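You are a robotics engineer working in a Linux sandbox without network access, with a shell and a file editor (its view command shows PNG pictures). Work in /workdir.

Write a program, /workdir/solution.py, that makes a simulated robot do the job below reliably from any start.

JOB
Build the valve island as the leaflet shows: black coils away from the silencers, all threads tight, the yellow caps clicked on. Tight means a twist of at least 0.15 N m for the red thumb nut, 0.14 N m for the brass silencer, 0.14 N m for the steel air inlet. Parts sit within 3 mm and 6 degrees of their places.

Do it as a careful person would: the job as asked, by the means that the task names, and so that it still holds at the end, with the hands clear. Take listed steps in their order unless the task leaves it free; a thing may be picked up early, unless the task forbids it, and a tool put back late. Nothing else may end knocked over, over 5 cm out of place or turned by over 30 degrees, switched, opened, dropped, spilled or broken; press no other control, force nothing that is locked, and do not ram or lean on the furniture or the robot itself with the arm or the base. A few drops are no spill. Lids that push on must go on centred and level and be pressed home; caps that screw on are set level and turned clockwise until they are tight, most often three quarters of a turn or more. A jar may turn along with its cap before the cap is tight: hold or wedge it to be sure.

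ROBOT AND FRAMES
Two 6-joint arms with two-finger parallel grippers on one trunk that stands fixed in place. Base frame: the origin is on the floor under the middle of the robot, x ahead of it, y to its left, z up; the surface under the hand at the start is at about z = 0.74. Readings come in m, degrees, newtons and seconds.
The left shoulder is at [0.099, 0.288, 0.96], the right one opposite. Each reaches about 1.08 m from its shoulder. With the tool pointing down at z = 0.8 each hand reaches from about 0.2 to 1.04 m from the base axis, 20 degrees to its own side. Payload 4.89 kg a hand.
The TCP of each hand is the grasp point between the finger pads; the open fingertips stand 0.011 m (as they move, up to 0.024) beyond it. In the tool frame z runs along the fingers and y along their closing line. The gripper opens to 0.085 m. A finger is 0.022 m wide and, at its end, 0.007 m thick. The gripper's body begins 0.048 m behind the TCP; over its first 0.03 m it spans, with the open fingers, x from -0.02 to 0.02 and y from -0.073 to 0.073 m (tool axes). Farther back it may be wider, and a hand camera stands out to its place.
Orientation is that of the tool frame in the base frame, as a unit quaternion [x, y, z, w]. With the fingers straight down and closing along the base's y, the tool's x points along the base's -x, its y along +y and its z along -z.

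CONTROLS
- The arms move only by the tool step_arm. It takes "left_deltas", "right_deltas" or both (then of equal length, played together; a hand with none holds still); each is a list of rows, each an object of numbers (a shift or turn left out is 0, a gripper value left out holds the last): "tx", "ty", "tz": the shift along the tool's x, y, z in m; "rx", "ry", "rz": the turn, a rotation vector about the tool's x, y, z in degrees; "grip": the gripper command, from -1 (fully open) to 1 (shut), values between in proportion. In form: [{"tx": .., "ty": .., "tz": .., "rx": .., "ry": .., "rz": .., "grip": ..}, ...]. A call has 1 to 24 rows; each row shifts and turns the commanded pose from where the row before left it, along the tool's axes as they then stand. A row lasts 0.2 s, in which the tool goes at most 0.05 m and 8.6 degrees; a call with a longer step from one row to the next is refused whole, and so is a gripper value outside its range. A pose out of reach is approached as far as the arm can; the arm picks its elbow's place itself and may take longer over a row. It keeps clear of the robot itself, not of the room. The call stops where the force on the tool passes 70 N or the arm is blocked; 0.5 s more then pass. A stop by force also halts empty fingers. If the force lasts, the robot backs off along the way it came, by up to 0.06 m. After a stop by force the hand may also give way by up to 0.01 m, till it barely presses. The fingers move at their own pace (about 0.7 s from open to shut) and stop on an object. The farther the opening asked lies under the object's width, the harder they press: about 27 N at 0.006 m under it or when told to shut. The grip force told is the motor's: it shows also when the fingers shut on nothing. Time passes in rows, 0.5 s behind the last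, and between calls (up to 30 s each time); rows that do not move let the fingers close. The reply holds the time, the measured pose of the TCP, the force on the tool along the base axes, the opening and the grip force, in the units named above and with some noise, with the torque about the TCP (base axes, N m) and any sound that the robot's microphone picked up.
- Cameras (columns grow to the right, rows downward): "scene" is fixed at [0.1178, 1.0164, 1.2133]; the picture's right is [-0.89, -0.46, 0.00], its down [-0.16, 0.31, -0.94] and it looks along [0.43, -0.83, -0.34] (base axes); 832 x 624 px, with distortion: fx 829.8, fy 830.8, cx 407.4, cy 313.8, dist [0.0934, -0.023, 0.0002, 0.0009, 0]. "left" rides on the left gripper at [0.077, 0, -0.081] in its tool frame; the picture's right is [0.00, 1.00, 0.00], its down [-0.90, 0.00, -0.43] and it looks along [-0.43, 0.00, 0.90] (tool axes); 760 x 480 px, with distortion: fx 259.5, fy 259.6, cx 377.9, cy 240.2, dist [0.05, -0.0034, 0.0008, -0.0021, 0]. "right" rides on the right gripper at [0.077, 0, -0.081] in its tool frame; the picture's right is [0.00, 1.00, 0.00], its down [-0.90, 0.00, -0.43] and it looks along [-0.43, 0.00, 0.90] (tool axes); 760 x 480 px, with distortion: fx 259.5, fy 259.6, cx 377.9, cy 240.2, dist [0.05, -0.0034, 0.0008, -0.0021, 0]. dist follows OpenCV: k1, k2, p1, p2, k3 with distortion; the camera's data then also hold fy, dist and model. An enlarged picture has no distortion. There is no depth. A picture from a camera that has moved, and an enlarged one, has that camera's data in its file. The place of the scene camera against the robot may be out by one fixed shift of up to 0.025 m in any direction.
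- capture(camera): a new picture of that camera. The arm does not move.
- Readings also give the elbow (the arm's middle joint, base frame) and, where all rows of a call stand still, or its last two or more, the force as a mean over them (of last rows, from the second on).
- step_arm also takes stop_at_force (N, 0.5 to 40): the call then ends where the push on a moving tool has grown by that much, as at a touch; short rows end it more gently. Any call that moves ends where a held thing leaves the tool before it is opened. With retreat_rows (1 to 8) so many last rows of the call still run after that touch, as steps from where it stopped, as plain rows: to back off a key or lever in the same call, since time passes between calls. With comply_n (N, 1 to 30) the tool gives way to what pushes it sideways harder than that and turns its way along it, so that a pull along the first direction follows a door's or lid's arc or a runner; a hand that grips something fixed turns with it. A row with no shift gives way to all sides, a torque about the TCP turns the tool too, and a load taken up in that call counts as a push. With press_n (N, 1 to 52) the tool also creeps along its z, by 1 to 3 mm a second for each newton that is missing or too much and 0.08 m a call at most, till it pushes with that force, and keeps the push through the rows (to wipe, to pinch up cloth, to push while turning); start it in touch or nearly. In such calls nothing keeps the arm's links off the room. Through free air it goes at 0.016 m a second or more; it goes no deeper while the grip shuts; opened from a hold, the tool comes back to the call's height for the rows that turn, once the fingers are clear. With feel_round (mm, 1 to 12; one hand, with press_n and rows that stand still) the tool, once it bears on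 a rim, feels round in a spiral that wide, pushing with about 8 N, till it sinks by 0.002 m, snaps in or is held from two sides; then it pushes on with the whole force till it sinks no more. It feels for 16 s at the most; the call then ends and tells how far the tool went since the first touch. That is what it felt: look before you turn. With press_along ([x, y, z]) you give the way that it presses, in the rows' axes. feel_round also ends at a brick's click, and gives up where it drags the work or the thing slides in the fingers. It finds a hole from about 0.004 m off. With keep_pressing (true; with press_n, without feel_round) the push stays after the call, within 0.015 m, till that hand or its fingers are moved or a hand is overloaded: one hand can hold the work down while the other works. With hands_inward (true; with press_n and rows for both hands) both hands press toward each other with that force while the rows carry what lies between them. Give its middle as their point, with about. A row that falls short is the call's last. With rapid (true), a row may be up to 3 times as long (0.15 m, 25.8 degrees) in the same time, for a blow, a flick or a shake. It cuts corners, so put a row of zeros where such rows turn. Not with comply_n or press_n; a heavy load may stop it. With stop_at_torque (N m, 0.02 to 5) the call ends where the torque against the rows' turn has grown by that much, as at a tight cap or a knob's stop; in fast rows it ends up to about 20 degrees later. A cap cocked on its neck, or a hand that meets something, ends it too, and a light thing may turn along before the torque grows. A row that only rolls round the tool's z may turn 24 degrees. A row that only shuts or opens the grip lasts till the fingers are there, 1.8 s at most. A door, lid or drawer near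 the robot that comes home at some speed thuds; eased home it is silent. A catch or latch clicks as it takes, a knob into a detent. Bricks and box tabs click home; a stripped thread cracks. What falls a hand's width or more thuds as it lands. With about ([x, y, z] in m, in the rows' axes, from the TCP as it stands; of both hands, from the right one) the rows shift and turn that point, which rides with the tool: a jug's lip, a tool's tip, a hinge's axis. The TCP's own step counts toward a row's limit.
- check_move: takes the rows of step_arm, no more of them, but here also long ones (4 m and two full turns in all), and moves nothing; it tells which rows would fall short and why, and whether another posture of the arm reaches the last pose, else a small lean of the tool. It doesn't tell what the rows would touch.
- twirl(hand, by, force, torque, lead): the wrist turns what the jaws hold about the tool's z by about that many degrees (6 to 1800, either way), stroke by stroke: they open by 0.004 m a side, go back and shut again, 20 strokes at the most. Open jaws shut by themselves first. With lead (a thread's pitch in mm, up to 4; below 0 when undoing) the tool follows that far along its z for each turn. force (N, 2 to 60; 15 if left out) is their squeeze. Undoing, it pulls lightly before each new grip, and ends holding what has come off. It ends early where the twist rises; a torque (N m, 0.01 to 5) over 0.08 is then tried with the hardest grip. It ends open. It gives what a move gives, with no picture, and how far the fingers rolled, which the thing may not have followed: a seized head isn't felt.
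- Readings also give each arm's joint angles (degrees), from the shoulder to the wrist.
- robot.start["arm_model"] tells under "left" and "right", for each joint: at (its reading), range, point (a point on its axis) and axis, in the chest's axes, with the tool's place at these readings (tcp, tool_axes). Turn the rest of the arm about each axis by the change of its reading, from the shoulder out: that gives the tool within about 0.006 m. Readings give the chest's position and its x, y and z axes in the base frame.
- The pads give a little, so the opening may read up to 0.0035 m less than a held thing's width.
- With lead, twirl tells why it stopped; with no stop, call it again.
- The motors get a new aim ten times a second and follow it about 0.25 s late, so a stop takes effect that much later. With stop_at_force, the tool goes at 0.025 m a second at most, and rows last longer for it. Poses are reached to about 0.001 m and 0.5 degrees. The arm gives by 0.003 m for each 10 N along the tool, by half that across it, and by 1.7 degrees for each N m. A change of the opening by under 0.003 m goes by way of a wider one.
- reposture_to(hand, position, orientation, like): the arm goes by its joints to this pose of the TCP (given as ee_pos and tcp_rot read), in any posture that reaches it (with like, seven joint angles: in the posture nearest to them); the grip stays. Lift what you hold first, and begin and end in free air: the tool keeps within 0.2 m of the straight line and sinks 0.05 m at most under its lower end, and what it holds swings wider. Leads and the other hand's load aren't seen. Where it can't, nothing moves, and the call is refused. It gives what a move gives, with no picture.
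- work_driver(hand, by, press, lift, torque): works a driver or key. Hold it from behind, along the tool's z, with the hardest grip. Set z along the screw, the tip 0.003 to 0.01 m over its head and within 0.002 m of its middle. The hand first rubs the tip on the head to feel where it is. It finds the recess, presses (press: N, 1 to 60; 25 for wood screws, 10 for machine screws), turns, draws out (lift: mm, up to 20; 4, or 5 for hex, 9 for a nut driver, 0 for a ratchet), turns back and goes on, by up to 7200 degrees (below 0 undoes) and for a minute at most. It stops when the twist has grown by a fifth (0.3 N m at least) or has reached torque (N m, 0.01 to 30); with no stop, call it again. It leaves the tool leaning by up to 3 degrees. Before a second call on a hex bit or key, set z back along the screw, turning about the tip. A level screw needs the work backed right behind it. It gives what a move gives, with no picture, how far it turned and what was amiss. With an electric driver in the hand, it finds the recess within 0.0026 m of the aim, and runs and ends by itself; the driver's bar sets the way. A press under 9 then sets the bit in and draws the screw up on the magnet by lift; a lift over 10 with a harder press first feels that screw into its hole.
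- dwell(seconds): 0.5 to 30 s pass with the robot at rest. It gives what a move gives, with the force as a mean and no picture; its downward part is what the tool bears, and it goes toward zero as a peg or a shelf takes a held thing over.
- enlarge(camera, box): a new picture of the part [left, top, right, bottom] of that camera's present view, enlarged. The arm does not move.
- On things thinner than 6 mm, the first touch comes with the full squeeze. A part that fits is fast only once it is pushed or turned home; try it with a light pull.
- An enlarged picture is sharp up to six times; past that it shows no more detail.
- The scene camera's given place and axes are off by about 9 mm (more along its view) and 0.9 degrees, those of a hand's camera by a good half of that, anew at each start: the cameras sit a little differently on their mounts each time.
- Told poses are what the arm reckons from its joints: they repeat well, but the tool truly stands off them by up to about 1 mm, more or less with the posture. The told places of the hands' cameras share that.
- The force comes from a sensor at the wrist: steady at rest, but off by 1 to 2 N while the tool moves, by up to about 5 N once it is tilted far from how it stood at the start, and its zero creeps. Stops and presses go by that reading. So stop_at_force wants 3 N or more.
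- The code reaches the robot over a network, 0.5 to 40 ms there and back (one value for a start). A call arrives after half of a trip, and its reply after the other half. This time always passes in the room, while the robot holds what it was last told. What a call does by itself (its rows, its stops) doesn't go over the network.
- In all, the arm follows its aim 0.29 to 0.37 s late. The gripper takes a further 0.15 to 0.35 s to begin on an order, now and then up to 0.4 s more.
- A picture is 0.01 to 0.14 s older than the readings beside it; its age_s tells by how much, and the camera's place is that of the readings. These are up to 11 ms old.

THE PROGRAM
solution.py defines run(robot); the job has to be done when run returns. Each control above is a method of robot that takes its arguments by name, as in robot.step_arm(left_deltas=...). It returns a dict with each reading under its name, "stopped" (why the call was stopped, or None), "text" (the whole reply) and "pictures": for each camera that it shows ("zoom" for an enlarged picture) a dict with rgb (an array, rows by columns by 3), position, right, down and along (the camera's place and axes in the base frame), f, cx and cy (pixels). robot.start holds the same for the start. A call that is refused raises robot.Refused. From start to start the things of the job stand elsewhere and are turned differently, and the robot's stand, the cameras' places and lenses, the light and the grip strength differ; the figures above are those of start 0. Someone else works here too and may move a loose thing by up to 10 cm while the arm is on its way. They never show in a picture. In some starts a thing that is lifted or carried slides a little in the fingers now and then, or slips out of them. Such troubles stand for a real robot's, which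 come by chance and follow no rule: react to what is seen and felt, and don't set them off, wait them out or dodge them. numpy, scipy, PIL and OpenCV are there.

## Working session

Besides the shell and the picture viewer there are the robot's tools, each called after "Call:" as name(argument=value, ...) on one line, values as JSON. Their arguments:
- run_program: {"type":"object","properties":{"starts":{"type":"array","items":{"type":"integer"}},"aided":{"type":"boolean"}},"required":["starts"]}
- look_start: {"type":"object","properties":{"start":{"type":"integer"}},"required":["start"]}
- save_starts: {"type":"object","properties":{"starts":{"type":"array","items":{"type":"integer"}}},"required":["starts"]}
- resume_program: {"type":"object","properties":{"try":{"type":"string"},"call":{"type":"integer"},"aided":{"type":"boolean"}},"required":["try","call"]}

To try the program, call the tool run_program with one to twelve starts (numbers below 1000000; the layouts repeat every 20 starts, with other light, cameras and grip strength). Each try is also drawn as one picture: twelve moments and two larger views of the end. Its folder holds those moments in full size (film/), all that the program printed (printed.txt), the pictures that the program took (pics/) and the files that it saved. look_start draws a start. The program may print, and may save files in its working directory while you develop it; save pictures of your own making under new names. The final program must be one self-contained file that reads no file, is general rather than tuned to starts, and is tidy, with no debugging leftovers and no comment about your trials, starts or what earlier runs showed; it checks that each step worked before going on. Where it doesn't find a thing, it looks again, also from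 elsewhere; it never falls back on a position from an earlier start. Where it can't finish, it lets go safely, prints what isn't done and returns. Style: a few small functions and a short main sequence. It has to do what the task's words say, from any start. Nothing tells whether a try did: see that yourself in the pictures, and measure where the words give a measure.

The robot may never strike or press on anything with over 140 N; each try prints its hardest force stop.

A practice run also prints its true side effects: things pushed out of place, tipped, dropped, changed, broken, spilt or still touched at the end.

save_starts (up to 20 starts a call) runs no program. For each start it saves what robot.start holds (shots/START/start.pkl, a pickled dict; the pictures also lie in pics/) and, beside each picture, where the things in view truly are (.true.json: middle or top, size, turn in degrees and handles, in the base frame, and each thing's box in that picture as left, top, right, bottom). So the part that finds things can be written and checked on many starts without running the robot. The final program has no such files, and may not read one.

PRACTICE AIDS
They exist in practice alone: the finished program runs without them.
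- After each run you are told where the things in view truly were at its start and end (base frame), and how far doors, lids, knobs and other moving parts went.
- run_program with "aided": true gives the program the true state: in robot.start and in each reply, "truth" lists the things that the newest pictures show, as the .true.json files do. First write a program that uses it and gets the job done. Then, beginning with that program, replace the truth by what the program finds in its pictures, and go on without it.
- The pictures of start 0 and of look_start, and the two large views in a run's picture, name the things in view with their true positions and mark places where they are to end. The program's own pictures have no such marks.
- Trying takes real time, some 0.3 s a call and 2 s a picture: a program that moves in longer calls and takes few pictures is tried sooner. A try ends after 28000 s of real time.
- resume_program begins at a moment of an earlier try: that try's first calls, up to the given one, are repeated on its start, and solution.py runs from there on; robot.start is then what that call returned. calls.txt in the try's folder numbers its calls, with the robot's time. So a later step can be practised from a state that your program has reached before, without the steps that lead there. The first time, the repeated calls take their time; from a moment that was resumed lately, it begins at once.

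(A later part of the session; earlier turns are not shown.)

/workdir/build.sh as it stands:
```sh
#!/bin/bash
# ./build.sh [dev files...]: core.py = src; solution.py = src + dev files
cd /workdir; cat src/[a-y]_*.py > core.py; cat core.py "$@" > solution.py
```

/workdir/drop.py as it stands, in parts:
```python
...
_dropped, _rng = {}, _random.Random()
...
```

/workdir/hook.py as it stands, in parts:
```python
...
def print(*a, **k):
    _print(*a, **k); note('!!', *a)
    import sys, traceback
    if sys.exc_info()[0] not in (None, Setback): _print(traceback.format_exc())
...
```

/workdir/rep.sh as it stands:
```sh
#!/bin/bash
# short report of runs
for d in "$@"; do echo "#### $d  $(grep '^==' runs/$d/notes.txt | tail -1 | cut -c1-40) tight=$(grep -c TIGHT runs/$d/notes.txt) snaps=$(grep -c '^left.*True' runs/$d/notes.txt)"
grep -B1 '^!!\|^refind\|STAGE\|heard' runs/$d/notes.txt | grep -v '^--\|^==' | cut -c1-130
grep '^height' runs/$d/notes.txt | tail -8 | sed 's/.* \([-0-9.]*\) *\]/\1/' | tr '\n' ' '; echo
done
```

Call:
run_program(starts=[46,47,48,49,50,51,52,53,54,55,56,57])

```text
start 46: the program ran to its end; ended at 1614 s after 651 calls; force stops 0; side effects: none; picture: runs/025_start46/film.png
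truly, at the start (base frame, m): valve manifold middle [0.73, -0.059, 0.785], turned -93.0 degrees; green gasket middle [0.715, 0.32, 0.759], turned -90.0 degrees; blue vacuum valve middle [0.947, 0.195, 0.759], turned 4.0 degrees; green gasket middle [0.715, 0.27, 0.759], turned -90.0 degrees; red blow-off valve middle [0.613, 0.374, 0.759], turned 2.0 degrees; green gasket middle [0.715, 0.22, 0.759], turned -90.0 degrees; grey blanking block middle [0.789, 0.443, 0.755], turned -140.0 degrees; green gasket middle [0.715, 0.17, 0.759], turned -90.0 degrees; blue vacuum valve middle [0.895, 0.274, 0.765], turned -113.0 degrees; green gasket middle [0.715, 0.12, 0.759], turned -90.0 degrees; red blow-off valve middle [0.855, 0.081, 0.765], turned 155.0 degrees; teal clamp bar middle [0.79, -0.432, 0.754], turned 0.0 degrees; yellow signal cap middle [0.677, -0.383, 0.76], turned -86.0 degrees; yellow signal cap middle [0.743, -0.485, 0.752], turned 72.0 degrees; yellow signal cap middle [0.643, -0.315, 0.752], turned -124.0 degrees; yellow signal cap middle [0.661, -0.213, 0.752], turned 0.0 degrees
truly, at the end (base frame, m): valve manifold middle [0.728, -0.058, 0.785], turned -93.0 degrees; green gasket middle [0.756, -0.023, 0.77], turned -93.0 degrees; blue vacuum valve middle [0.752, -0.095, 0.792], turned -94.0 degrees; green gasket middle [0.75, -0.132, 0.77], turned -93.0 degrees; red blow-off valve middle [0.756, -0.024, 0.792], turned -93.0 degrees; green gasket middle [0.755, -0.06, 0.77], turned -93.0 degrees; grey blanking block middle [0.754, -0.06, 0.788], turned 87.0 degrees; green gasket middle [0.758, 0.012, 0.77], turned -94.0 degrees; blue vacuum valve middle [0.759, 0.012, 0.792], turned -93.0 degrees; green gasket middle [0.752, -0.096,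 0.77], turned -94.0 degrees; red blow-off valve middle [0.75, -0.132, 0.792], turned -93.0 degrees; teal clamp bar middle [0.743, -0.059, 0.809], turned 87.0 degrees; yellow signal cap middle [0.783, 0.01, 0.816], turned -50.0 degrees; yellow signal cap middle [0.78, -0.026, 0.816], turned -179.0 degrees; yellow signal cap middle [0.776, -0.097, 0.816], turned -109.0 degrees; yellow signal cap middle [0.774, -0.133, 0.816], turned -15.0 degrees

start 47: the program ran to its end; ended at 1683 s after 668 calls; force stops 0; side effects: none; picture: runs/025_start47/film.png
truly, at the start (base frame, m): valve manifold middle [0.603, 0.024, 0.785], turned -88.0 degrees; green gasket middle [0.565, 0.42, 0.759], turned -90.0 degrees; blue vacuum valve middle [0.769, 0.474, 0.759], turned -19.0 degrees; green gasket middle [0.565, 0.37, 0.759], turned -90.0 degrees; red blow-off valve middle [0.37, 0.229, 0.759], turned 87.0 degrees; green gasket middle [0.565, 0.32, 0.759], turned -90.0 degrees; grey blanking block middle [0.713, 0.255, 0.763], turned -60.0 degrees; green gasket middle [0.565, 0.27, 0.759], turned -90.0 degrees; blue vacuum valve middle [0.756, 0.379, 0.759], turned 162.0 degrees; green gasket middle [0.565, 0.22, 0.759], turned -90.0 degrees; red blow-off valve middle [0.732, -0.076, 0.759], turned 51.0 degrees; teal clamp bar middle [0.64, -0.332, 0.754], turned 0.0 degrees; yellow signal cap middle [0.479, 0.099, 0.752], turned 96.0 degrees; yellow signal cap middle [0.703, -0.383, 0.752], turned 138.0 degrees; yellow signal cap middle [0.611, -0.389, 0.752], turned 68.0 degrees; yellow signal cap middle [0.55, -0.441, 0.752], turned 28.0 degrees
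truly, at the end (base frame, m): valve manifold middle [0.6, 0.024, 0.785], turned -88.0 degrees; green gasket middle [0.624, 0.097, 0.77], turned -88.0 degrees; blue vacuum valve middle [0.628, -0.011, 0.792], turned -89.0 degrees; green gasket middle [0.628, -0.047, 0.77], turned -89.0 degrees; red blow-off valve middle [0.625, 0.061, 0.792], turned -88.0 degrees; green gasket middle [0.627, -0.011, 0.77], turned -88.0 degrees; grey blanking block middle [0.626, 0.025, 0.788], turned -88.0 degrees; green gasket middle [0.626, 0.025, 0.77], turned -88.0 degrees; blue vacuum valve middle [0.624, 0.097, 0.792], turned -88.0 degrees; green gasket middle [0.625, 0.061, 0.77], turned -88.0 degrees; red blow-off valve middle [0.628, -0.047, 0.792], turned -89.0 degrees; teal clamp bar middle [0.614, 0.024, 0.809], turned 92.0 degrees; yellow signal cap middle [0.648, 0.097, 0.816], turned 91.0 degrees; yellow signal cap middle [0.652, -0.047, 0.815], turned -97.0 degrees; yellow signal cap middle [0.649, 0.062, 0.816], turned 115.0 degrees; yellow signal cap middle [0.652, -0.01, 0.816], turned 71.0 degrees
Setback: the jaws missed the silencer.

start 48: the program ran to its end; ended at 1696 s after 664 calls; force stops 0; side effects: none; picture: runs/025_start48/film.png
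truly, at the start (base frame, m): valve manifold middle [0.689, -0.018, 0.785], turned -85.0 degrees; green gasket middle [0.665, 0.37, 0.759], turned -90.0 degrees; blue vacuum valve middle [0.684, 0.482, 0.759], turned 116.0 degrees; green gasket middle [0.665, 0.32, 0.759], turned -90.0 degrees; red blow-off valve middle [0.881, 0.161, 0.759], turned -177.0 degrees; green gasket middle [0.665, 0.27, 0.759], turned -90.0 degrees; grey blanking block middle [0.893, 0.352, 0.755], turned -57.0 degrees; green gasket middle [0.665, 0.22, 0.759], turned -90.0 degrees; blue vacuum valve middle [0.884, 0.426, 0.759], turned 107.0 degrees; green gasket middle [0.665, 0.17, 0.759], turned -90.0 degrees; red blow-off valve middle [0.749, 0.333, 0.767], turned -46.0 degrees; teal clamp bar middle [0.707, -0.415, 0.752], turned -12.0 degrees; yellow signal cap middle [0.669, -0.252, 0.76], turned 157.0 degrees; yellow signal cap middle [0.84, -0.051, 0.752], turned -5.0 degrees; yellow signal cap middle [0.553, -0.255, 0.752], turned -93.0 degrees; yellow signal cap middle [0.591, -0.262, 0.752], turned 94.0 degrees
truly, at the end (base frame, m): valve manifold middle [0.687, -0.018, 0.785], turned -85.0 degrees; green gasket middle [0.713, -0.016, 0.77], turned -85.0 degrees; blue vacuum valve middle [0.716, -0.052, 0.792], turned -85.0 degrees; green gasket middle [0.72, -0.088, 0.77], turned -84.0 degrees; red blow-off valve middle [0.71, 0.02, 0.792], turned -85.0 degrees; green gasket middle [0.716, -0.052, 0.77], turned -85.0 degrees; grey blanking block middle [0.713, -0.016, 0.788], turned -85.0 degrees; green gasket middle [0.71, 0.02, 0.77], turned -85.0 degrees; blue vacuum valve middle [0.707, 0.056, 0.792], turned -85.0 degrees; green gasket middle [0.707, 0.056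, 0.77], turned -85.0 degrees; red blow-off valve middle [0.72, -0.087, 0.792], turned -85.0 degrees; teal clamp bar middle [0.701, -0.017, 0.809], turned 95.0 degrees; yellow signal cap middle [0.74, -0.05, 0.816], turned 177.0 degrees; yellow signal cap middle [0.731, 0.059, 0.816], turned -6.0 degrees; yellow signal cap middle [0.734, 0.023, 0.816], turned -46.0 degrees; yellow signal cap middle [0.744, -0.085, 0.816], turned 136.0 degrees
Setback: the jaws missed the silencer.

start 49: the program ran to its end; ended at 1645 s after 676 calls; force stops 0; side effects: none; picture: runs/025_start49/film.png
truly, at the start (base frame, m): valve manifold middle [0.599, 0.123, 0.785], turned -28.0 degrees; green gasket middle [0.615, 0.52, 0.759], turned -90.0 degrees; blue vacuum valve middle [0.484, 0.521, 0.759], turned 147.0 degrees; green gasket middle [0.615, 0.47, 0.759], turned -90.0 degrees; red blow-off valve middle [0.708, 0.555, 0.765], turned -60.0 degrees; green gasket middle [0.615, 0.42, 0.759], turned -90.0 degrees; grey blanking block middle [0.818, 0.576, 0.755], turned 27.0 degrees; green gasket middle [0.615, 0.37, 0.759], turned -90.0 degrees; blue vacuum valve middle [0.845, 0.437, 0.759], turned -166.0 degrees; green gasket middle [0.615, 0.32, 0.759], turned -90.0 degrees; red blow-off valve middle [0.739, 0.413, 0.767], turned -92.0 degrees; teal clamp bar middle [0.825, -0.238, 0.754], turned 145.0 degrees; yellow signal cap middle [0.812, 0.133, 0.752], turned 112.0 degrees; yellow signal cap middle [0.592, -0.177, 0.76], turned 75.0 degrees; yellow signal cap middle [0.715, -0.363, 0.752], turned 111.0 degrees; yellow signal cap middle [0.649, -0.165, 0.76], turned 108.0 degrees
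truly, at the end (base frame, m): valve manifold middle [0.597, 0.124, 0.785], turned -28.0 degrees; green gasket middle [0.673, 0.113, 0.77], turned -28.0 degrees; blue vacuum valve middle [0.642, 0.13, 0.792], turned -28.0 degrees; green gasket middle [0.545, 0.181, 0.77], turned -28.0 degrees; red blow-off valve middle [0.673, 0.114, 0.792], turned -28.0 degrees; green gasket middle [0.642, 0.131, 0.77], turned -28.0 degrees; grey blanking block middle [0.61, 0.147, 0.788], turned -28.0 degrees; green gasket middle [0.61, 0.148, 0.77], turned -28.0 degrees; blue vacuum valve middle [0.546, 0.18, 0.792], turned -28.0 degrees; green gasket middle [0.577, 0.164, 0.77], turned -28.0 degrees; red blow-off valve middle [0.578, 0.164, 0.792], turned -28.0 degrees; teal clamp bar middle [0.604, 0.137, 0.809], turned 152.0 degrees; yellow signal cap middle [0.684, 0.135, 0.816], turned 118.0 degrees; yellow signal cap middle [0.557, 0.202, 0.816], turned 108.0 degrees; yellow signal cap middle [0.653, 0.152, 0.816], turned 148.0 degrees; yellow signal cap middle [0.589, 0.185, 0.816], turned 108.0 degrees
Setback: the blue valve slipped out of the left hand.
Setback: the blue valve slipped out of the left hand.

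start 50: the program ran to its end; ended at 1906 s after 784 calls; force stops 0; side effects: none; picture: runs/025_start50/film.png
truly, at the start (base frame, m): valve manifold middle [0.681, 0.142, 0.785], turned -92.0 degrees; green gasket middle [0.667, 0.512, 0.759], turned -89.0 degrees; blue vacuum valve middle [0.8, 0.383, 0.767], turned -169.0 degrees; green gasket middle [0.668, 0.462, 0.759], turned -89.0 degrees; red blow-off valve middle [0.858, 0.577, 0.759], turned -169.0 degrees; green gasket middle [0.668, 0.412, 0.759], turned -89.0 degrees; grey blanking block middle [0.858, 0.468, 0.76], turned -113.0 degrees; green gasket middle [0.669, 0.362, 0.759], turned -89.0 degrees; blue vacuum valve middle [0.474, 0.34, 0.759], turned -57.0 degrees; green gasket middle [0.67, 0.312, 0.759], turned -89.0 degrees; red blow-off valve middle [0.638, 0.579, 0.759], turned 81.0 degrees; teal clamp bar middle [0.822, -0.222, 0.754], turned -176.0 degrees; yellow signal cap middle [0.862, 0.088, 0.752], turned -3.0 degrees; yellow signal cap middle [0.851, -0.125, 0.76], turned -161.0 degrees; yellow signal cap middle [0.547, -0.028, 0.752], turned -167.0 degrees; yellow signal cap middle [0.676, -0.196, 0.76], turned 78.0 degrees
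truly, at the end (base frame, m): valve manifold middle [0.679, 0.144, 0.785], turned -93.0 degrees; green gasket middle [0.702, 0.07, 0.77], turned -93.0 degrees; blue vacuum valve middle [0.704, 0.107, 0.792], turned -93.0 degrees; green gasket middle [0.704, 0.107, 0.77], turned -93.0 degrees; red blow-off valve middle [0.707, 0.178, 0.792], turned -92.0 degrees; green gasket middle [0.709, 0.214, 0.77], turned -93.0 degrees; grey blanking block middle [0.706, 0.142, 0.788], turned 88.0 degrees; green gasket middle [0.706, 0.143, 0.77], turned -92.0 degrees; blue vacuum valve middle [0.709, 0.214, 0.792], turned -93.0 degrees; green gasket middle [0.707, 0.179, 0.77], turned 87.0 degrees; red blow-off valve middle [0.703, 0.07, 0.792], turned -92.0 degrees; teal clamp bar middle [0.693, 0.142, 0.809], turned -93.0 degrees; yellow signal cap middle [0.733, 0.213, 0.816], turned 10.0 degrees; yellow signal cap middle [0.727, 0.069, 0.816], turned -126.0 degrees; yellow signal cap middle [0.731, 0.177, 0.816], turned 179.0 degrees; yellow signal cap middle [0.728, 0.106, 0.816], turned 138.0 degrees
Setback: the gasket slipped out of the left hand.
Setback: the gasket slipped out of the left hand.
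Setback: the jaws missed the blue valve.
Setback: the signal cap slipped out of the left hand.

start 51: the program ran to its end; ended at 1806 s after 704 calls; force stops 0; side effects: none; picture: runs/025_start51/film.png
truly, at the start (base frame, m): valve manifold middle [0.725, 0.023, 0.785], turned -15.0 degrees; green gasket middle [0.715, 0.37, 0.759], turned -90.0 degrees; blue vacuum valve middle [0.817, 0.284, 0.767], turned -107.0 degrees; green gasket middle [0.715, 0.32, 0.759], turned -90.0 degrees; red blow-off valve middle [0.946, 0.37, 0.759], turned -92.0 degrees; green gasket middle [0.715, 0.27, 0.759], turned -90.0 degrees; grey blanking block middle [0.735, 0.434, 0.75], turned -123.0 degrees; green gasket middle [0.715, 0.22, 0.759], turned -90.0 degrees; blue vacuum valve middle [0.88, 0.175, 0.767], turned 61.0 degrees; green gasket middle [0.715, 0.17, 0.759], turned -90.0 degrees; red blow-off valve middle [0.945, 0.292, 0.759], turned 136.0 degrees; teal clamp bar middle [0.791, -0.415, 0.746], turned -1.0 degrees; yellow signal cap middle [0.668, -0.315, 0.76], turned -66.0 degrees; yellow signal cap middle [0.802, -0.34, 0.76], turned -59.0 degrees; yellow signal cap middle [0.779, -0.265, 0.76], turned -140.0 degrees; yellow signal cap middle [0.748, -0.37, 0.76], turned 119.0 degrees
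truly, at the end (base frame, m): valve manifold middle [0.724, 0.023, 0.785], turned -16.0 degrees; green gasket middle [0.731, 0.048, 0.77], turned 164.0 degrees; blue vacuum valve middle [0.766, 0.038, 0.792], turned -16.0 degrees; green gasket middle [0.697, 0.058, 0.77], turned 165.0 degrees; red blow-off valve middle [0.697, 0.057, 0.792], turned -16.0 degrees; green gasket middle [0.801, 0.028, 0.77], turned -16.0 degrees; grey blanking block middle [0.731, 0.047, 0.788], turned -16.0 degrees; green gasket middle [0.766, 0.038, 0.77], turned 164.0 degrees; blue vacuum valve middle [0.662, 0.067, 0.792], turned -16.0 degrees; green gasket middle [0.662, 0.067, 0.77], turned -16.0 degrees; red blow-off valve middle [0.801, 0.028, 0.792], turned -16.0 degrees; teal clamp bar middle [0.728, 0.036, 0.809], turned -16.0 degrees; yellow signal cap middle [0.668, 0.09, 0.816], turned -38.0 degrees; yellow signal cap middle [0.807, 0.051, 0.816], turned -19.0 degrees; yellow signal cap middle [0.773, 0.061, 0.816], turned -120.0 degrees; yellow signal cap middle [0.703, 0.08, 0.816], turned 153.0 degrees
Setback: the jaws missed the silencer.

start 52: the program ran to its end; ended at 1609 s after 653 calls; force stops 0; side effects: none; picture: runs/025_start52/film.png
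truly, at the start (base frame, m): valve manifold middle [0.645, 0.035, 0.785], turned -90.0 degrees; green gasket middle [0.615, 0.42, 0.759], turned -90.0 degrees; blue vacuum valve middle [0.472, 0.181, 0.759], turned 167.0 degrees; green gasket middle [0.615, 0.37, 0.759], turned -90.0 degrees; red blow-off valve middle [0.715, 0.315, 0.767], turned -54.0 degrees; green gasket middle [0.615, 0.32, 0.759], turned -90.0 degrees; grey blanking block middle [0.81, 0.437, 0.75], turned 18.0 degrees; green gasket middle [0.615, 0.27, 0.759], turned -90.0 degrees; blue vacuum valve middle [0.651, 0.54, 0.759], turned -6.0 degrees; green gasket middle [0.615, 0.22, 0.759], turned -90.0 degrees; red blow-off valve middle [0.5, 0.252, 0.759], turned -104.0 degrees; teal clamp bar middle [0.576, -0.26, 0.754], turned -91.0 degrees; yellow signal cap middle [0.808, -0.317, 0.76], turned 53.0 degrees; yellow signal cap middle [0.72, -0.158, 0.76], turned 8.0 degrees; yellow signal cap middle [0.811, -0.095, 0.752], turned -44.0 degrees; yellow signal cap middle [0.796, -0.011, 0.752], turned 121.0 degrees
truly, at the end (base frame, m): valve manifold middle [0.642, 0.035, 0.785], turned -90.0 degrees; green gasket middle [0.669, 0.107, 0.77], turned -90.0 degrees; blue vacuum valve middle [0.669, -0.001, 0.792], turned -90.0 degrees; green gasket middle [0.669, -0.037, 0.77], turned -90.0 degrees; red blow-off valve middle [0.669, 0.071, 0.792], turned -90.0 degrees; green gasket middle [0.669, -0.001, 0.77], turned -90.0 degrees; grey blanking block middle [0.669, 0.035, 0.788], turned 90.0 degrees; green gasket middle [0.668, 0.035, 0.77], turned -90.0 degrees; blue vacuum valve middle [0.669, 0.107, 0.792], turned -90.0 degrees; green gasket middle [0.668, 0.071, 0.77],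 turned -90.0 degrees; red blow-off valve middle [0.669, -0.037, 0.792], turned -90.0 degrees; teal clamp bar middle [0.657, 0.035, 0.809], turned 90.0 degrees; yellow signal cap middle [0.693, -0.037, 0.816], turned 97.0 degrees; yellow signal cap middle [0.693, 0.071, 0.816], turned 36.0 degrees; yellow signal cap middle [0.693, -0.001, 0.816], turned -74.0 degrees; yellow signal cap middle [0.693, 0.107, 0.816], turned 128.0 degrees

start 53: the program ran to its end; ended at 1754 s after 716 calls; force stops 0; side effects: none; picture: runs/025_start53/film.png
truly, at the start (base frame, m): valve manifold middle [0.654, 0.045, 0.785], turned -4.0 degrees; green gasket middle [0.715, 0.37, 0.759], turned -90.0 degrees; blue vacuum valve middle [0.537, 0.197, 0.759], turned -41.0 degrees; green gasket middle [0.715, 0.32, 0.759], turned -90.0 degrees; red blow-off valve middle [0.829, 0.186, 0.767], turned -141.0 degrees; green gasket middle [0.715, 0.27, 0.759], turned -90.0 degrees; grey blanking block middle [0.532, 0.406, 0.755], turned -139.0 degrees; green gasket middle [0.715, 0.22, 0.759], turned -90.0 degrees; blue vacuum valve middle [0.924, 0.422, 0.759], turned 17.0 degrees; green gasket middle [0.715, 0.17, 0.759], turned -90.0 degrees; red blow-off valve middle [0.829, 0.071, 0.759], turned -23.0 degrees; teal clamp bar middle [0.716, -0.405, 0.754], turned 106.0 degrees; yellow signal cap middle [0.908, 0.004, 0.752], turned 118.0 degrees; yellow signal cap middle [0.596, -0.108, 0.752], turned -52.0 degrees; yellow signal cap middle [0.71, -0.166, 0.752], turned 73.0 degrees; yellow signal cap middle [0.644, -0.206, 0.752], turned -130.0 degrees
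truly, at the end (base frame, m): valve manifold middle [0.653, 0.046, 0.785], turned -4.0 degrees; green gasket middle [0.727, 0.067, 0.77], turned 175.0 degrees; blue vacuum valve middle [0.583, 0.077, 0.792], turned -5.0 degrees; green gasket middle [0.69, 0.069, 0.77], turned 176.0 degrees; red blow-off valve middle [0.619, 0.074, 0.792], turned -4.0 degrees; green gasket middle [0.654, 0.072, 0.77], turned 176.0 degrees; grey blanking block middle [0.655, 0.072, 0.788], turned 175.0 degrees; green gasket middle [0.619, 0.074, 0.77], turned 176.0 degrees; blue vacuum valve middle [0.691, 0.069, 0.792], turned -5.0 degrees; green gasket middle [0.583, 0.077, 0.77], turned -5.0 degrees; red blow-off valve middle [0.727, 0.066, 0.792], turned -4.0 degrees; teal clamp bar middle [0.654, 0.059, 0.809], turned 176.0 degrees; yellow signal cap middle [0.728, 0.09, 0.815], turned -45.0 degrees; yellow signal cap middle [0.585, 0.101, 0.816], turned -33.0 degrees; yellow signal cap middle [0.693, 0.093, 0.815], turned 92.0 degrees; yellow signal cap middle [0.621, 0.098, 0.816], turned -109.0 degrees
Setback: the silencer slipped out of the right hand.
Setback: the silencer slipped out of the left hand.

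start 54: the program ran to its end; ended at 1672 s after 694 calls; force stops 0; side effects: none; picture: runs/025_start54/film.png
truly, at the start (base frame, m): valve manifold middle [0.732, -0.009, 0.785], turned -178.0 degrees; green gasket middle [0.715, 0.37, 0.759], turned -90.0 degrees; blue vacuum valve middle [0.844, 0.406, 0.766], turned -55.0 degrees; green gasket middle [0.715, 0.32, 0.759], turned -90.0 degrees; red blow-off valve middle [0.768, 0.478, 0.759], turned -172.0 degrees; green gasket middle [0.715, 0.27, 0.759], turned -90.0 degrees; grey blanking block middle [0.585, 0.329, 0.755], turned -17.0 degrees; green gasket middle [0.715, 0.22, 0.759], turned -90.0 degrees; blue vacuum valve middle [0.825, 0.322, 0.767], turned -74.0 degrees; green gasket middle [0.715, 0.17, 0.759], turned -90.0 degrees; red blow-off valve middle [0.905, 0.187, 0.764], turned -110.0 degrees; teal clamp bar middle [0.715, -0.429, 0.752], turned -154.0 degrees; yellow signal cap middle [0.762, -0.242, 0.76], turned -84.0 degrees; yellow signal cap middle [0.837, -0.149, 0.752], turned 119.0 degrees; yellow signal cap middle [0.908, -0.286, 0.76], turned 118.0 degrees; yellow signal cap middle [0.751, -0.34, 0.76], turned 10.0 degrees
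truly, at the end (base frame, m): valve manifold middle [0.73, -0.008, 0.785], turned -178.0 degrees; green gasket middle [0.658, -0.036, 0.77], turned -178.0 degrees; blue vacuum valve middle [0.695, -0.035, 0.792], turned -178.0 degrees; green gasket middle [0.694, -0.035, 0.77], turned -178.0 degrees; red blow-off valve middle [0.766, -0.033, 0.792], turned -178.0 degrees; green gasket middle [0.73, -0.033, 0.77], turned -178.0 degrees; grey blanking block middle [0.73, -0.034, 0.788], turned 2.0 degrees; green gasket middle [0.767, -0.033, 0.77], turned -178.0 degrees; blue vacuum valve middle [0.802, -0.032, 0.792], turned -179.0 degrees; green gasket middle [0.803, -0.032, 0.77], turned -179.0 degrees; red blow-off valve middle [0.658, -0.036, 0.792], turned -179.0 degrees; teal clamp bar middle [0.73, -0.022, 0.809], turned -178.0 degrees; yellow signal cap middle [0.767, -0.057, 0.816], turned -79.0 degrees; yellow signal cap middle [0.659, -0.06, 0.816], turned 61.0 degrees; yellow signal cap middle [0.695, -0.059, 0.816], turned 128.0 degrees; yellow signal cap middle [0.803, -0.056, 0.816], turned 30.0 degrees

start 55: the program ran to its end; ended at 1850 s after 765 calls; force stops 0; side effects: none; picture: runs/025_start55/film.png
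truly, at the start (base frame, m): valve manifold middle [0.472, -0.029, 0.785], turned -99.0 degrees; green gasket middle [0.559, 0.367, 0.759], turned -93.0 degrees; blue vacuum valve middle [0.755, 0.337, 0.764], turned -98.0 degrees; green gasket middle [0.557, 0.317, 0.759], turned -93.0 degrees; red blow-off valve middle [0.697, 0.221, 0.767], turned -120.0 degrees; green gasket middle [0.554, 0.267, 0.759], turned -93.0 degrees; grey blanking block middle [0.42, 0.356, 0.755], turned 112.0 degrees; green gasket middle [0.552, 0.217, 0.759], turned -93.0 degrees; blue vacuum valve middle [0.68, 0.428, 0.759], turned 59.0 degrees; green gasket middle [0.549, 0.167, 0.759], turned -93.0 degrees; red blow-off valve middle [0.757, 0.075, 0.759], turned -92.0 degrees; teal clamp bar middle [0.624, -0.347, 0.754], turned 169.0 degrees; yellow signal cap middle [0.691, -0.076, 0.752], turned -61.0 degrees; yellow signal cap middle [0.773, -0.114, 0.752], turned -104.0 degrees; yellow signal cap middle [0.557, -0.427, 0.752], turned 21.0 degrees; yellow signal cap middle [0.651, -0.296, 0.76], turned 2.0 degrees
truly, at the end (base frame, m): valve manifold middle [0.47, -0.029, 0.785], turned -99.0 degrees; green gasket middle [0.508, 0.038, 0.77], turned -99.0 degrees; blue vacuum valve middle [0.507, 0.039, 0.792], turned -99.0 degrees; green gasket middle [0.483, -0.104, 0.77], turned -99.0 degrees; red blow-off valve middle [0.501, 0.003, 0.792], turned -99.0 degrees; green gasket middle [0.49, -0.068, 0.77], turned -100.0 degrees; grey blanking block middle [0.496, -0.033, 0.788], turned 81.0 degrees; green gasket middle [0.496, -0.033, 0.77], turned -100.0 degrees; blue vacuum valve middle [0.49, -0.068, 0.792], turned -99.0 degrees; green gasket middle [0.502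, 0.002, 0.77], turned -99.0 degrees; red blow-off valve middle [0.483, -0.104, 0.792], turned -99.0 degrees; teal clamp bar middle [0.484, -0.031, 0.809], turned -100.0 degrees; yellow signal cap middle [0.531, 0.035, 0.816], turned -48.0 degrees; yellow signal cap middle [0.525, -0.001, 0.816], turned -89.0 degrees; yellow signal cap middle [0.507, -0.108, 0.815], turned 79.0 degrees; yellow signal cap middle [0.514, -0.072, 0.816], turned 94.0 degrees
Setback: the air inlet slipped out of the right hand.
Setback: the jaws missed the silencer.
Setback: the blue valve slipped out of the left hand.
Setback: the red valve slipped out of the left hand.

start 56: the program ran to its end; ended at 1716 s after 667 calls; force stops 0; side effects: none; picture: runs/025_start56/film.png
truly, at the start (base frame, m): valve manifold middle [0.65, 0.143, 0.785], turned 150.0 degrees; green gasket middle [0.665, 0.52, 0.759], turned -90.0 degrees; blue vacuum valve middle [0.545, 0.474, 0.759], turned 98.0 degrees; green gasket middle [0.665, 0.47, 0.759], turned -90.0 degrees; red blow-off valve middle [0.845, 0.581, 0.759], turned 50.0 degrees; green gasket middle [0.665, 0.42, 0.759], turned -90.0 degrees; grey blanking block middle [0.752, 0.403, 0.763], turned 168.0 degrees; green gasket middle [0.665, 0.37, 0.759], turned -90.0 degrees; blue vacuum valve middle [0.828, 0.348, 0.767], turned 29.0 degrees; green gasket middle [0.665, 0.32, 0.759], turned -90.0 degrees; red blow-off valve middle [0.898, 0.461, 0.759], turned 127.0 degrees; teal clamp bar middle [0.648, -0.236, 0.754], turned 1.0 degrees; yellow signal cap middle [0.485, -0.182, 0.752], turned 4.0 degrees; yellow signal cap middle [0.575, -0.105, 0.752], turned 26.0 degrees; yellow signal cap middle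 [0.854, -0.057, 0.76], turned -88.0 degrees; yellow signal cap middle [0.781, -0.005, 0.749], turned -5.0 degrees
truly, at the end (base frame, m): valve manifold middle [0.649, 0.143, 0.785], turned 150.0 degrees; green gasket middle [0.574, 0.157, 0.77], turned 150.0 degrees; blue vacuum valve middle [0.605, 0.138, 0.792], turned 149.0 degrees; green gasket middle [0.605, 0.138, 0.77], turned -30.0 degrees; red blow-off valve middle [0.574, 0.157, 0.792], turned 150.0 degrees; green gasket middle [0.637, 0.12, 0.77], turned -30.0 degrees; grey blanking block middle [0.636, 0.12, 0.788], turned 150.0 degrees; green gasket middle [0.698, 0.083, 0.77], turned 149.0 degrees; blue vacuum valve middle [0.698, 0.084, 0.792], turned 150.0 degrees; green gasket middle [0.667, 0.102, 0.77], turned -30.0 degrees; red blow-off valve middle [0.668, 0.102, 0.792], turned 150.0 degrees; teal clamp bar middle [0.643, 0.13, 0.809], turned -30.0 degrees; yellow signal cap middle [0.593, 0.118, 0.816], turned 15.0 degrees; yellow signal cap middle [0.656, 0.081, 0.816], turned 15.0 degrees; yellow signal cap middle [0.686, 0.063, 0.816], turned -82.0 degrees; yellow signal cap middle [0.562, 0.136, 0.816], turned 38.0 degrees
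Setback: the jaws missed the silencer.

start 57: the program ran to its end; ended at 1622 s after 653 calls; force stops 0; side effects: none; picture: runs/025_start57/film.png
truly, at the start (base frame, m): valve manifold middle [0.699, 0.084, 0.785], turned -26.0 degrees; green gasket middle [0.715, 0.47, 0.759], turned -90.0 degrees; blue vacuum valve middle [0.867, 0.32, 0.767], turned -28.0 degrees; green gasket middle [0.715, 0.42, 0.759], turned -90.0 degrees; red blow-off valve middle [0.94, 0.412, 0.759], turned -143.0 degrees; green gasket middle [0.715, 0.37, 0.759], turned -90.0 degrees; grey blanking block middle [0.526, 0.486, 0.755], turned -106.0 degrees; green gasket middle [0.715, 0.32, 0.759], turned -90.0 degrees; blue vacuum valve middle [0.777, 0.346, 0.767], turned -5.0 degrees; green gasket middle [0.715, 0.27, 0.759], turned -90.0 degrees; red blow-off valve middle [0.776, 0.572, 0.759], turned 70.0 degrees; teal clamp bar middle [0.661, -0.223, 0.754], turned -100.0 degrees; yellow signal cap middle [0.715, -0.281, 0.76], turned 49.0 degrees; yellow signal cap middle [0.92, 0.072, 0.752], turned -123.0 degrees; yellow signal cap middle [0.906, -0.017, 0.752], turned 171.0 degrees; yellow signal cap middle [0.954, -0.188, 0.752], turned -141.0 degrees
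truly, at the end (base frame, m): valve manifold middle [0.697, 0.082, 0.785], turned -26.0 degrees; green gasket middle [0.644, 0.137, 0.77], turned -26.0 degrees; blue vacuum valve middle [0.741, 0.089, 0.792], turned -26.0 degrees; green gasket middle [0.741, 0.09, 0.77], turned -26.0 degrees; red blow-off valve middle [0.773, 0.074, 0.792], turned -27.0 degrees; green gasket middle [0.708, 0.105, 0.77], turned -26.0 degrees; grey blanking block middle [0.708, 0.106, 0.788], turned 154.0 degrees; green gasket middle [0.676, 0.121, 0.77], turned -26.0 degrees; blue vacuum valve middle [0.644, 0.137, 0.792], turned -26.0 degrees; green gasket middle [0.773, 0.074, 0.77], turned -26.0 degrees; red blow-off valve middle [0.676, 0.121, 0.792], turned -26.0 degrees; teal clamp bar middle [0.704, 0.094, 0.809], turned 154.0 degrees; yellow signal cap middle [0.655, 0.158, 0.816], turned 76.0 degrees; yellow signal cap middle [0.784, 0.095, 0.816], turned -126.0 degrees; yellow signal cap middle [0.686, 0.142, 0.816], turned 165.0 degrees; yellow signal cap middle [0.752, 0.111, 0.816], turned -110.0 degrees
Setback: the gasket slipped out of the left hand.
```

```bash
cd /workdir; ./rep.sh $(ls runs | grep ^025_) | grep -v '^refind' | cut -c1-130; grep -c CAUGHT runs/025_*/notes.txt | tr '\n' ' '; grep -l Traceback runs/025_*/printed.txt
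```

```text
#### 025_start46  == cp623 t=1575 cpu=116 v127 step 19 sig tight=7 snaps=4
0.56 -0.73 0.82 -0.21 -0.34 -0.72 -0.65 -0.59 
#### 025_start47  == cp643 t=1642 cpu=137 v132 step 19 sig tight=7 snaps=4
take right v27 [ 542.36 -171.9   762.64] t0 s0.84 w24/38 slant 0 
!! Setback: the jaws missed the silencer.
take right v103 [ 776.2  -217.56  750.83] t52 s0.82 w24/29 slant 45 STAGE
0.74 -0.47 0.34 0.03 -0.16 -0.49 -0.36 -0.19 
#### 025_start48  == cp636 t=1656 cpu=130 v133 step 19 sig tight=7 snaps=4
take right v27 [ 627.85 -506.06  755.57] t1 s0.74 w24/38 slant 0 
!! Setback: the jaws missed the silencer.
0.68 -0.96 0.32 -0.11 -0.59 -0.74 -0.94 -0.83 
#### 025_start49  == cp650 t=1604 cpu=151 v135 step 19 sig tight=7 snaps=4
take left v68 [845.69 437.85 759.59] t1 s0.72 w72/85 slant 0 
!! Setback: the blue valve slipped out of the left hand.
take left v85 [484.68 520.72 758.53] t1 s0.67 w72/85 slant 0 
!! Setback: the blue valve slipped out of the left hand.
0.45 -0.74 0.29 -0.79 -0.66 -0.74 -0.85 -0.78 
#### 025_start50  == cp758 t=1861 cpu=171 v163 step 19 sig tight=7 snaps=4
take left v52 [668.97 311.7  759.15] t0 s0.87 w20/34 slant 0 
!! Setback: the gasket slipped out of the left hand.
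take left v59 [664.57 179.74 780.21] t15 s0.85 w20/32 slant 0 
!! Setback: the gasket slipped out of the left hand.
take left v80 [799.17 382.22 766.89] t0 s0.77 w72/85 slant 0 
!! Setback: the jaws missed the blue valve.
take left v115 [765.64 -18.25 749.4 ] t39 s0.90 w24/29 slant 35 STAGE
take left v141 [ 675.14 -196.24  759.84] t0 s0.70 w18/32 slant 0 
    691 step_arm 0 0.8609 heard: thud stopped in row 9 (left hand): the held thing left the tool; the commanded pose is now the me
!! Setback: the signal cap slipped out of the left hand.
0.65 -0.92  -0.55 -0.52  -1.03 -0.49 
#### 025_start51  == cp680 t=1764 cpu=144 v137 step 19 sig tight=7 snaps=4
take right v41 [ 962.46 -309.06  750.27] t100 s0.72 w24/38 slant 105 STAGE
take left v43 [522.78 -39.67 750.88] t102 s0.82 w24/32 slant 55 STAGE
!! Setback: the jaws missed the silencer.
take left v46 [520.01 -39.57 749.97] t100 s0.77 w24/32 slant 55 STAGE
take left v83 [735.38 433.5  749.41] t89 s0.84 w72/84 slant 45 STAGE
-0.28 -0.91 0.77 -0.41  -1.13 -0.36 -0.45 
#### 025_start52  == cp630 t=1572 cpu=139 v130 step 19 sig tight=7 snaps=4
take left v76 [809.9  437.2  750.15] t85 s0.61 w72/80 slant 55 STAGE
0.47 -0.89 -0.34 -1.07 -0.55 -0.79 -0.99 -0.76 
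#### 025_start53  == cp667 t=1670 cpu=143 v138 step 19 sig tight=7 snaps=4
take right v41 [ 911.54 -152.59  755.02] t0 s0.79 w24/38 slant 0 
!! Setback: the silencer slipped out of the right hand.
take left v46 [ 881.38 -156.01  750.75] t100 s0.78 w24/32 slant 65 STAGE
!! Setback: the silencer slipped out of the left hand.
take left v49 [ 893.92 -156.08  751.02] t103 s0.82 w24/32 slant 65 STAGE
take left v139 [908.31   4.17 752.69] t0 s0.83 w18/32 slant 5 STAGE
 -1.14 -0.17  -1.08 -1.19 -0.37 -0.49 
#### 025_start54  == cp670 t=1637 cpu=126 v134 step 19 sig tight=7 snaps=4
take right v27 [ 608.74 -272.27  750.18] t105 s0.75 w24/32 slant 65 STAGE
take left v43 [ 904.61 -131.29  750.25] t101 s0.78 w24/32 slant 65 STAGE
take left v104 [ 688.07 -168.87  750.37] t48 s0.82 w24/32 slant 25 STAGE
0.22  0.17 -0.45 0.17 0.06 -0.57 -0.67 
#### 025_start55  == cp738 t=1811 cpu=177 v149 step 19 sig tight=7 snaps=4
take right v34 [ 493.99 -231.13  752.85] t0 s0.81 w24/32 slant 0 
!! Setback: the air inlet slipped out of the right hand.
take right v44 [ 720.37 -124.86  755.12] t0 s0.80 w24/38 slant 0 
!! Setback: the jaws missed the silencer.
take left v76 [680.34 427.98 759.24] t1 s0.69 w72/85 slant 0 
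    339 step_arm 0 0.8806 heard: thud stopped in row 15 (left hand): the held thing left the tool; the commanded pose is now the m
!! Setback: the blue valve slipped out of the left hand.
take left v93 [622.29 232.88 757.83] t87 s0.62 w72/85 slant 35 STAGE
take left v99 [757.53  74.79 759.29] t0 s0.73 w72/85 slant 0 
!! Setback: the red valve slipped out of the left hand.
take left v102 [745.05  74.2  749.75] t88 s0.76 w72/85 slant 85 STAGE
take left v104 [ 600.1  -100.37  749.72] t88 s0.71 w72/84 slant 55 STAGE
0.49 -0.92 0.66 -0.82 -0.72 -0.67  -0.72 
#### 025_start56  == cp618 t=1631 cpu=137 v133 step 19 sig tight=7 snaps=4
take left v27 [855.07  11.36 755.07] t0 s0.82 w24/38 slant 0 
!! Setback: the jaws missed the silencer.
take left v134 [780.99  -4.2  749.17] t91 s0.78 w18/26 slant 55 STAGE
 -0.32 0.32  -0.22 -0.58 -0.53 -0.24 
#### 025_start57  == cp623 t=1578 cpu=142 v132 step 19 sig tight=7 snaps=4
take left v52 [714.52 269.28 759.08] t1 s0.80 w20/28 slant 0 
!! Setback: the gasket slipped out of the left hand.
0.74 -0.82 0.65 0.66 -0.65 -0.99 -0.06 -0.22 
runs/025_start46/notes.txt:0 runs/025_start47/notes.txt:0 runs/025_start48/notes.txt:0 runs/025_start49/notes.txt:0 runs/025_start50/notes.txt:0 runs/025_start51/notes.txt:0 runs/025_start52/notes.txt:0 runs/025_start53/notes.txt:0 runs/025_start54/notes.txt:0 runs/025_start55/notes.txt:0 runs/025_start56/notes.txt:0 runs/025_start57/notes.txt:0 
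```

```bash
cd /workdir && for s in 47 48 51 55 56; do echo "## $s"; grep -B1 -A4 'jaws missed the sil' runs/025_start$s/notes.txt | grep 'take' | cut -c1-110; done; python - <<'E'
import re
for s,v in ((47,27),(48,27),(51,43),(55,44),(56,27)):
    L=open(f'/workdir/runs/025_start{s}/log.txt').read().splitlines()
    i=next(i for i,l in enumerate(L) if l.endswith(f'picture v{v:03d}'))
    print('##',s)
    k=next(j for j in range(i,i+15) if "stop_at_force': 6" in L[j])
    for l in L[k:k+3]: print(l[:190])
E
```

```text
## 47
take right v27 [ 542.36 -171.9   762.64] t0 s0.84 w24/38 slant 0 
take right v30 [720.99  -3.32 755.23] t0 s0.82 w24/38 slant 0 
## 48
take right v27 [ 627.85 -506.06  755.57] t1 s0.74 w24/38 slant 0 
take right v30 [815.82   7.52 755.29] t0 s0.75 w24/38 slant 0 
## 51
take left v43 [522.78 -39.67 750.88] t102 s0.82 w24/32 slant 55 STAGE
take left v46 [520.01 -39.57 749.97] t100 s0.77 w24/32 slant 55 STAGE
take left v48 [519.85 -40.71 754.41] t1 s0.82 w24/38 slant 0 
## 55
take right v44 [ 720.37 -124.86  755.12] t0 s0.80 w24/38 slant 0 
take right v49 [ 661.28 -105.74  754.81] t0 s0.82 w24/38 slant 0 
## 56
take left v27 [855.07  11.36 755.07] t0 s0.82 w24/38 slant 0 
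take left v32 [833.05  59.76 755.64] t0 s0.80 w24/38 slant 0 
## 47
70 161.3 r step_arm n=15 {'stop_at_force': 6} pos [ 542.3 -172.4  774.9] F [-0.1, -0.3, 0.0] M [0.07, -0.03, 0.01] open 38.1 | 
71 162.7 r step_arm n=1  pos [ 542.2 -172.4  774.9] F [-0.2, -0.1, 0.1] M [0.03, -0.03, 0.01] open 0.0 | 
72 164.2 r step_arm n=1  pos [ 542.2 -172.3  774.9] F [-0.1, -0.4, 0.0] M [0.08, -0.03, 0.01] open 38.1 | 
## 48
71 154.2 r step_arm n=15 {'stop_at_force': 6} pos [ 628.1 -506.3  767.4] F [0.4, -0.7, 0.8] M [0.1, 0.04, 0.02] open 38.0 | 
72 155.7 r step_arm n=1  pos [ 628.1 -506.2  767.4] F [0.4, -0.3, 0.9] M [0.04, 0.04, 0.02] open 0.0 | 
73 157.2 r step_arm n=1  pos [ 628.1 -506.3  767.4] F [0.6, -0.1, 0.8] M [0.02, 0.06, 0.01] open 38.0 | 
## 51
156 471.7 l step_arm n=15 {'stop_at_force': 6} pos [532.9 -44.7 768.8] F [1.2, -1.8, 1.1] M [0.19, 0.0, -0.18] open 31.6 | 
157 473.0 l step_arm n=1  pos [533.4 -44.8 769.7] F [1.7, -2.0, 3.8] M [0.21, 0.02, -0.19] open 19.6 | 
158 474.3 l step_arm n=1  pos [532.6 -44.3 768.7] F [1.5, -2.3, 0.7] M [0.26, 0.03, -0.22] open 32.4 | 
## 55
159 448.3 r step_arm n=15 {'stop_at_force': 6} pos [ 719.6 -124.2  766.3] F [0.1, 0.1, 0.8] M [-0.02, 0.02, -0.03] open 37.8 | 
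160 449.8 r step_arm n=1  pos [ 719.6 -124.2  766.4] F [-0.1, 0.1, 1.0] M [-0.02, 0.0, -0.03] open 0.0 | 
161 451.2 r step_arm n=1  pos [ 719.6 -124.2  766.4] F [-0.2, 0.3, 0.9] M [-0.05, -0.03, -0.03] open 37.8 | 
## 56
70 156.6 l step_arm n=14 {'stop_at_force': 6} pos [855.4  10.8 767.3] F [0.0, 0.6, 0.2] M [-0.08, 0.01, 0.01] open 38.4 | 
71 158.1 l step_arm n=1  pos [855.5  10.7 767.6] F [0.2, 0.1, -0.2] M [-0.01, 0.04, 0.0] open 0.0 | 
72 159.5 l step_arm n=1  pos [855.5  10.7 767.6] F [0.2, 0.1, 0.0] M [-0.03, 0.04, -0.01] open 38.1 | 
```

```bash
cd /workdir && cat drop.py; ls runs | sed 's/_start.*//' | uniq -c | tr '\n' ' '; ls -d runs/01[6-9]_* runs/02[01]_* | tr '\n' ' '; df -h /workdir | tail -1; du -sh runs
```

```text
import random as _random
_dropped, _rng = {}, _random.Random()
_play = Hand.play
def _dropping(self, rows, **options):
    step = len(_B[0].mounted)
    if self.load and not options and len(rows) >= 4 and step >= 13 and _dropped.get(step, 0) < (3 if step == 13 else 1) and sum(abs(r.get('tx', 0)) + abs(r.get('ty', 0)) for r in rows) > 0.05:
        _dropped[step] = _dropped.get(step, 0) + 1
        k = _rng.randrange(0, min(len(rows), 24) - 2)
        rows = [dict(r) for r in rows[:24]] + [{}] * max(0, k + 7 - len(rows)); rows = [dict(r) for r in rows[:24]]
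        rows[k]['grip'] = 1 - 2 * min((self.opening + 5) / 85, 1)
        self.came_from = self.pose; self.reading = self.call('step_arm', **{f'{self.side}_deltas': rows})
        self.reading = self.call('step_arm', **{f'{self.side}_deltas': [{'grip': 1}]})
        note(f'DROP {self.load.kind.name} row {k}/{len(rows)} open {self.opening}')
        if not self.holds(): raise Setback('dropped on purpose')
        return None
    return _play(self, rows, **options)
Hand.play = _dropping
def screw(hands, bench, part, *a): pass
_moved = set()
@_wrap('insert')
def _(f, hand, bench, place):
    step = len(bench.mounted)
    if step in (1, 5, 10) and step not in _moved:
        _moved.add(step); a, r = _rng.uniform(0, 6.28), _rng.choice((0.01, 0.03, 0.036, 0.06, 0.1)); m = bench.island.middle
        note(f'MOVE island {r} {np.degrees(a):.0f}')
        bench.island = Thing(bench.island.kind, shift(r * np.cos(a), r * np.sin(a)) @ frame(m) @ turn(z=_rng.uniform(-10, 10)) @ frame(-m) @ bench.island.pose)
    return f(hand, bench, place)
      4 017       4 018       4 019       4 020       4 021       8 022       8 023      10 024      12 025 runs/017_start1 runs/017_start15 runs/017_start18 runs/017_start5 runs/018_start0 runs/018_start11 runs/018_start3 runs/018_start4 runs/019_start11 runs/019_start14 runs/019_start16 runs/019_start7 runs/020_start11 runs/020_start14 runs/020_start16 runs/020_start7 runs/021_start11 runs/021_start16 runs/021_start2 runs/021_start6 /dev/vda        252G  6.4G   75G   8% /
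4.9G	runs
```

```bash
cd /workdir && python - <<'E'
s=open('drop.py').read()
s=s[:s.index('_moved = set()')]
s=s.replace("step >= 13 and _dropped.get(step, 0) < (3 if step == 13 else 1)","_dropped.get(step, 0) < 1")
open('drop2.py','w').write(s)
E
./build.sh hook.py drop2.py; cp core.py core_025.py; cp -r src src_025
```

```text
(no output)
```

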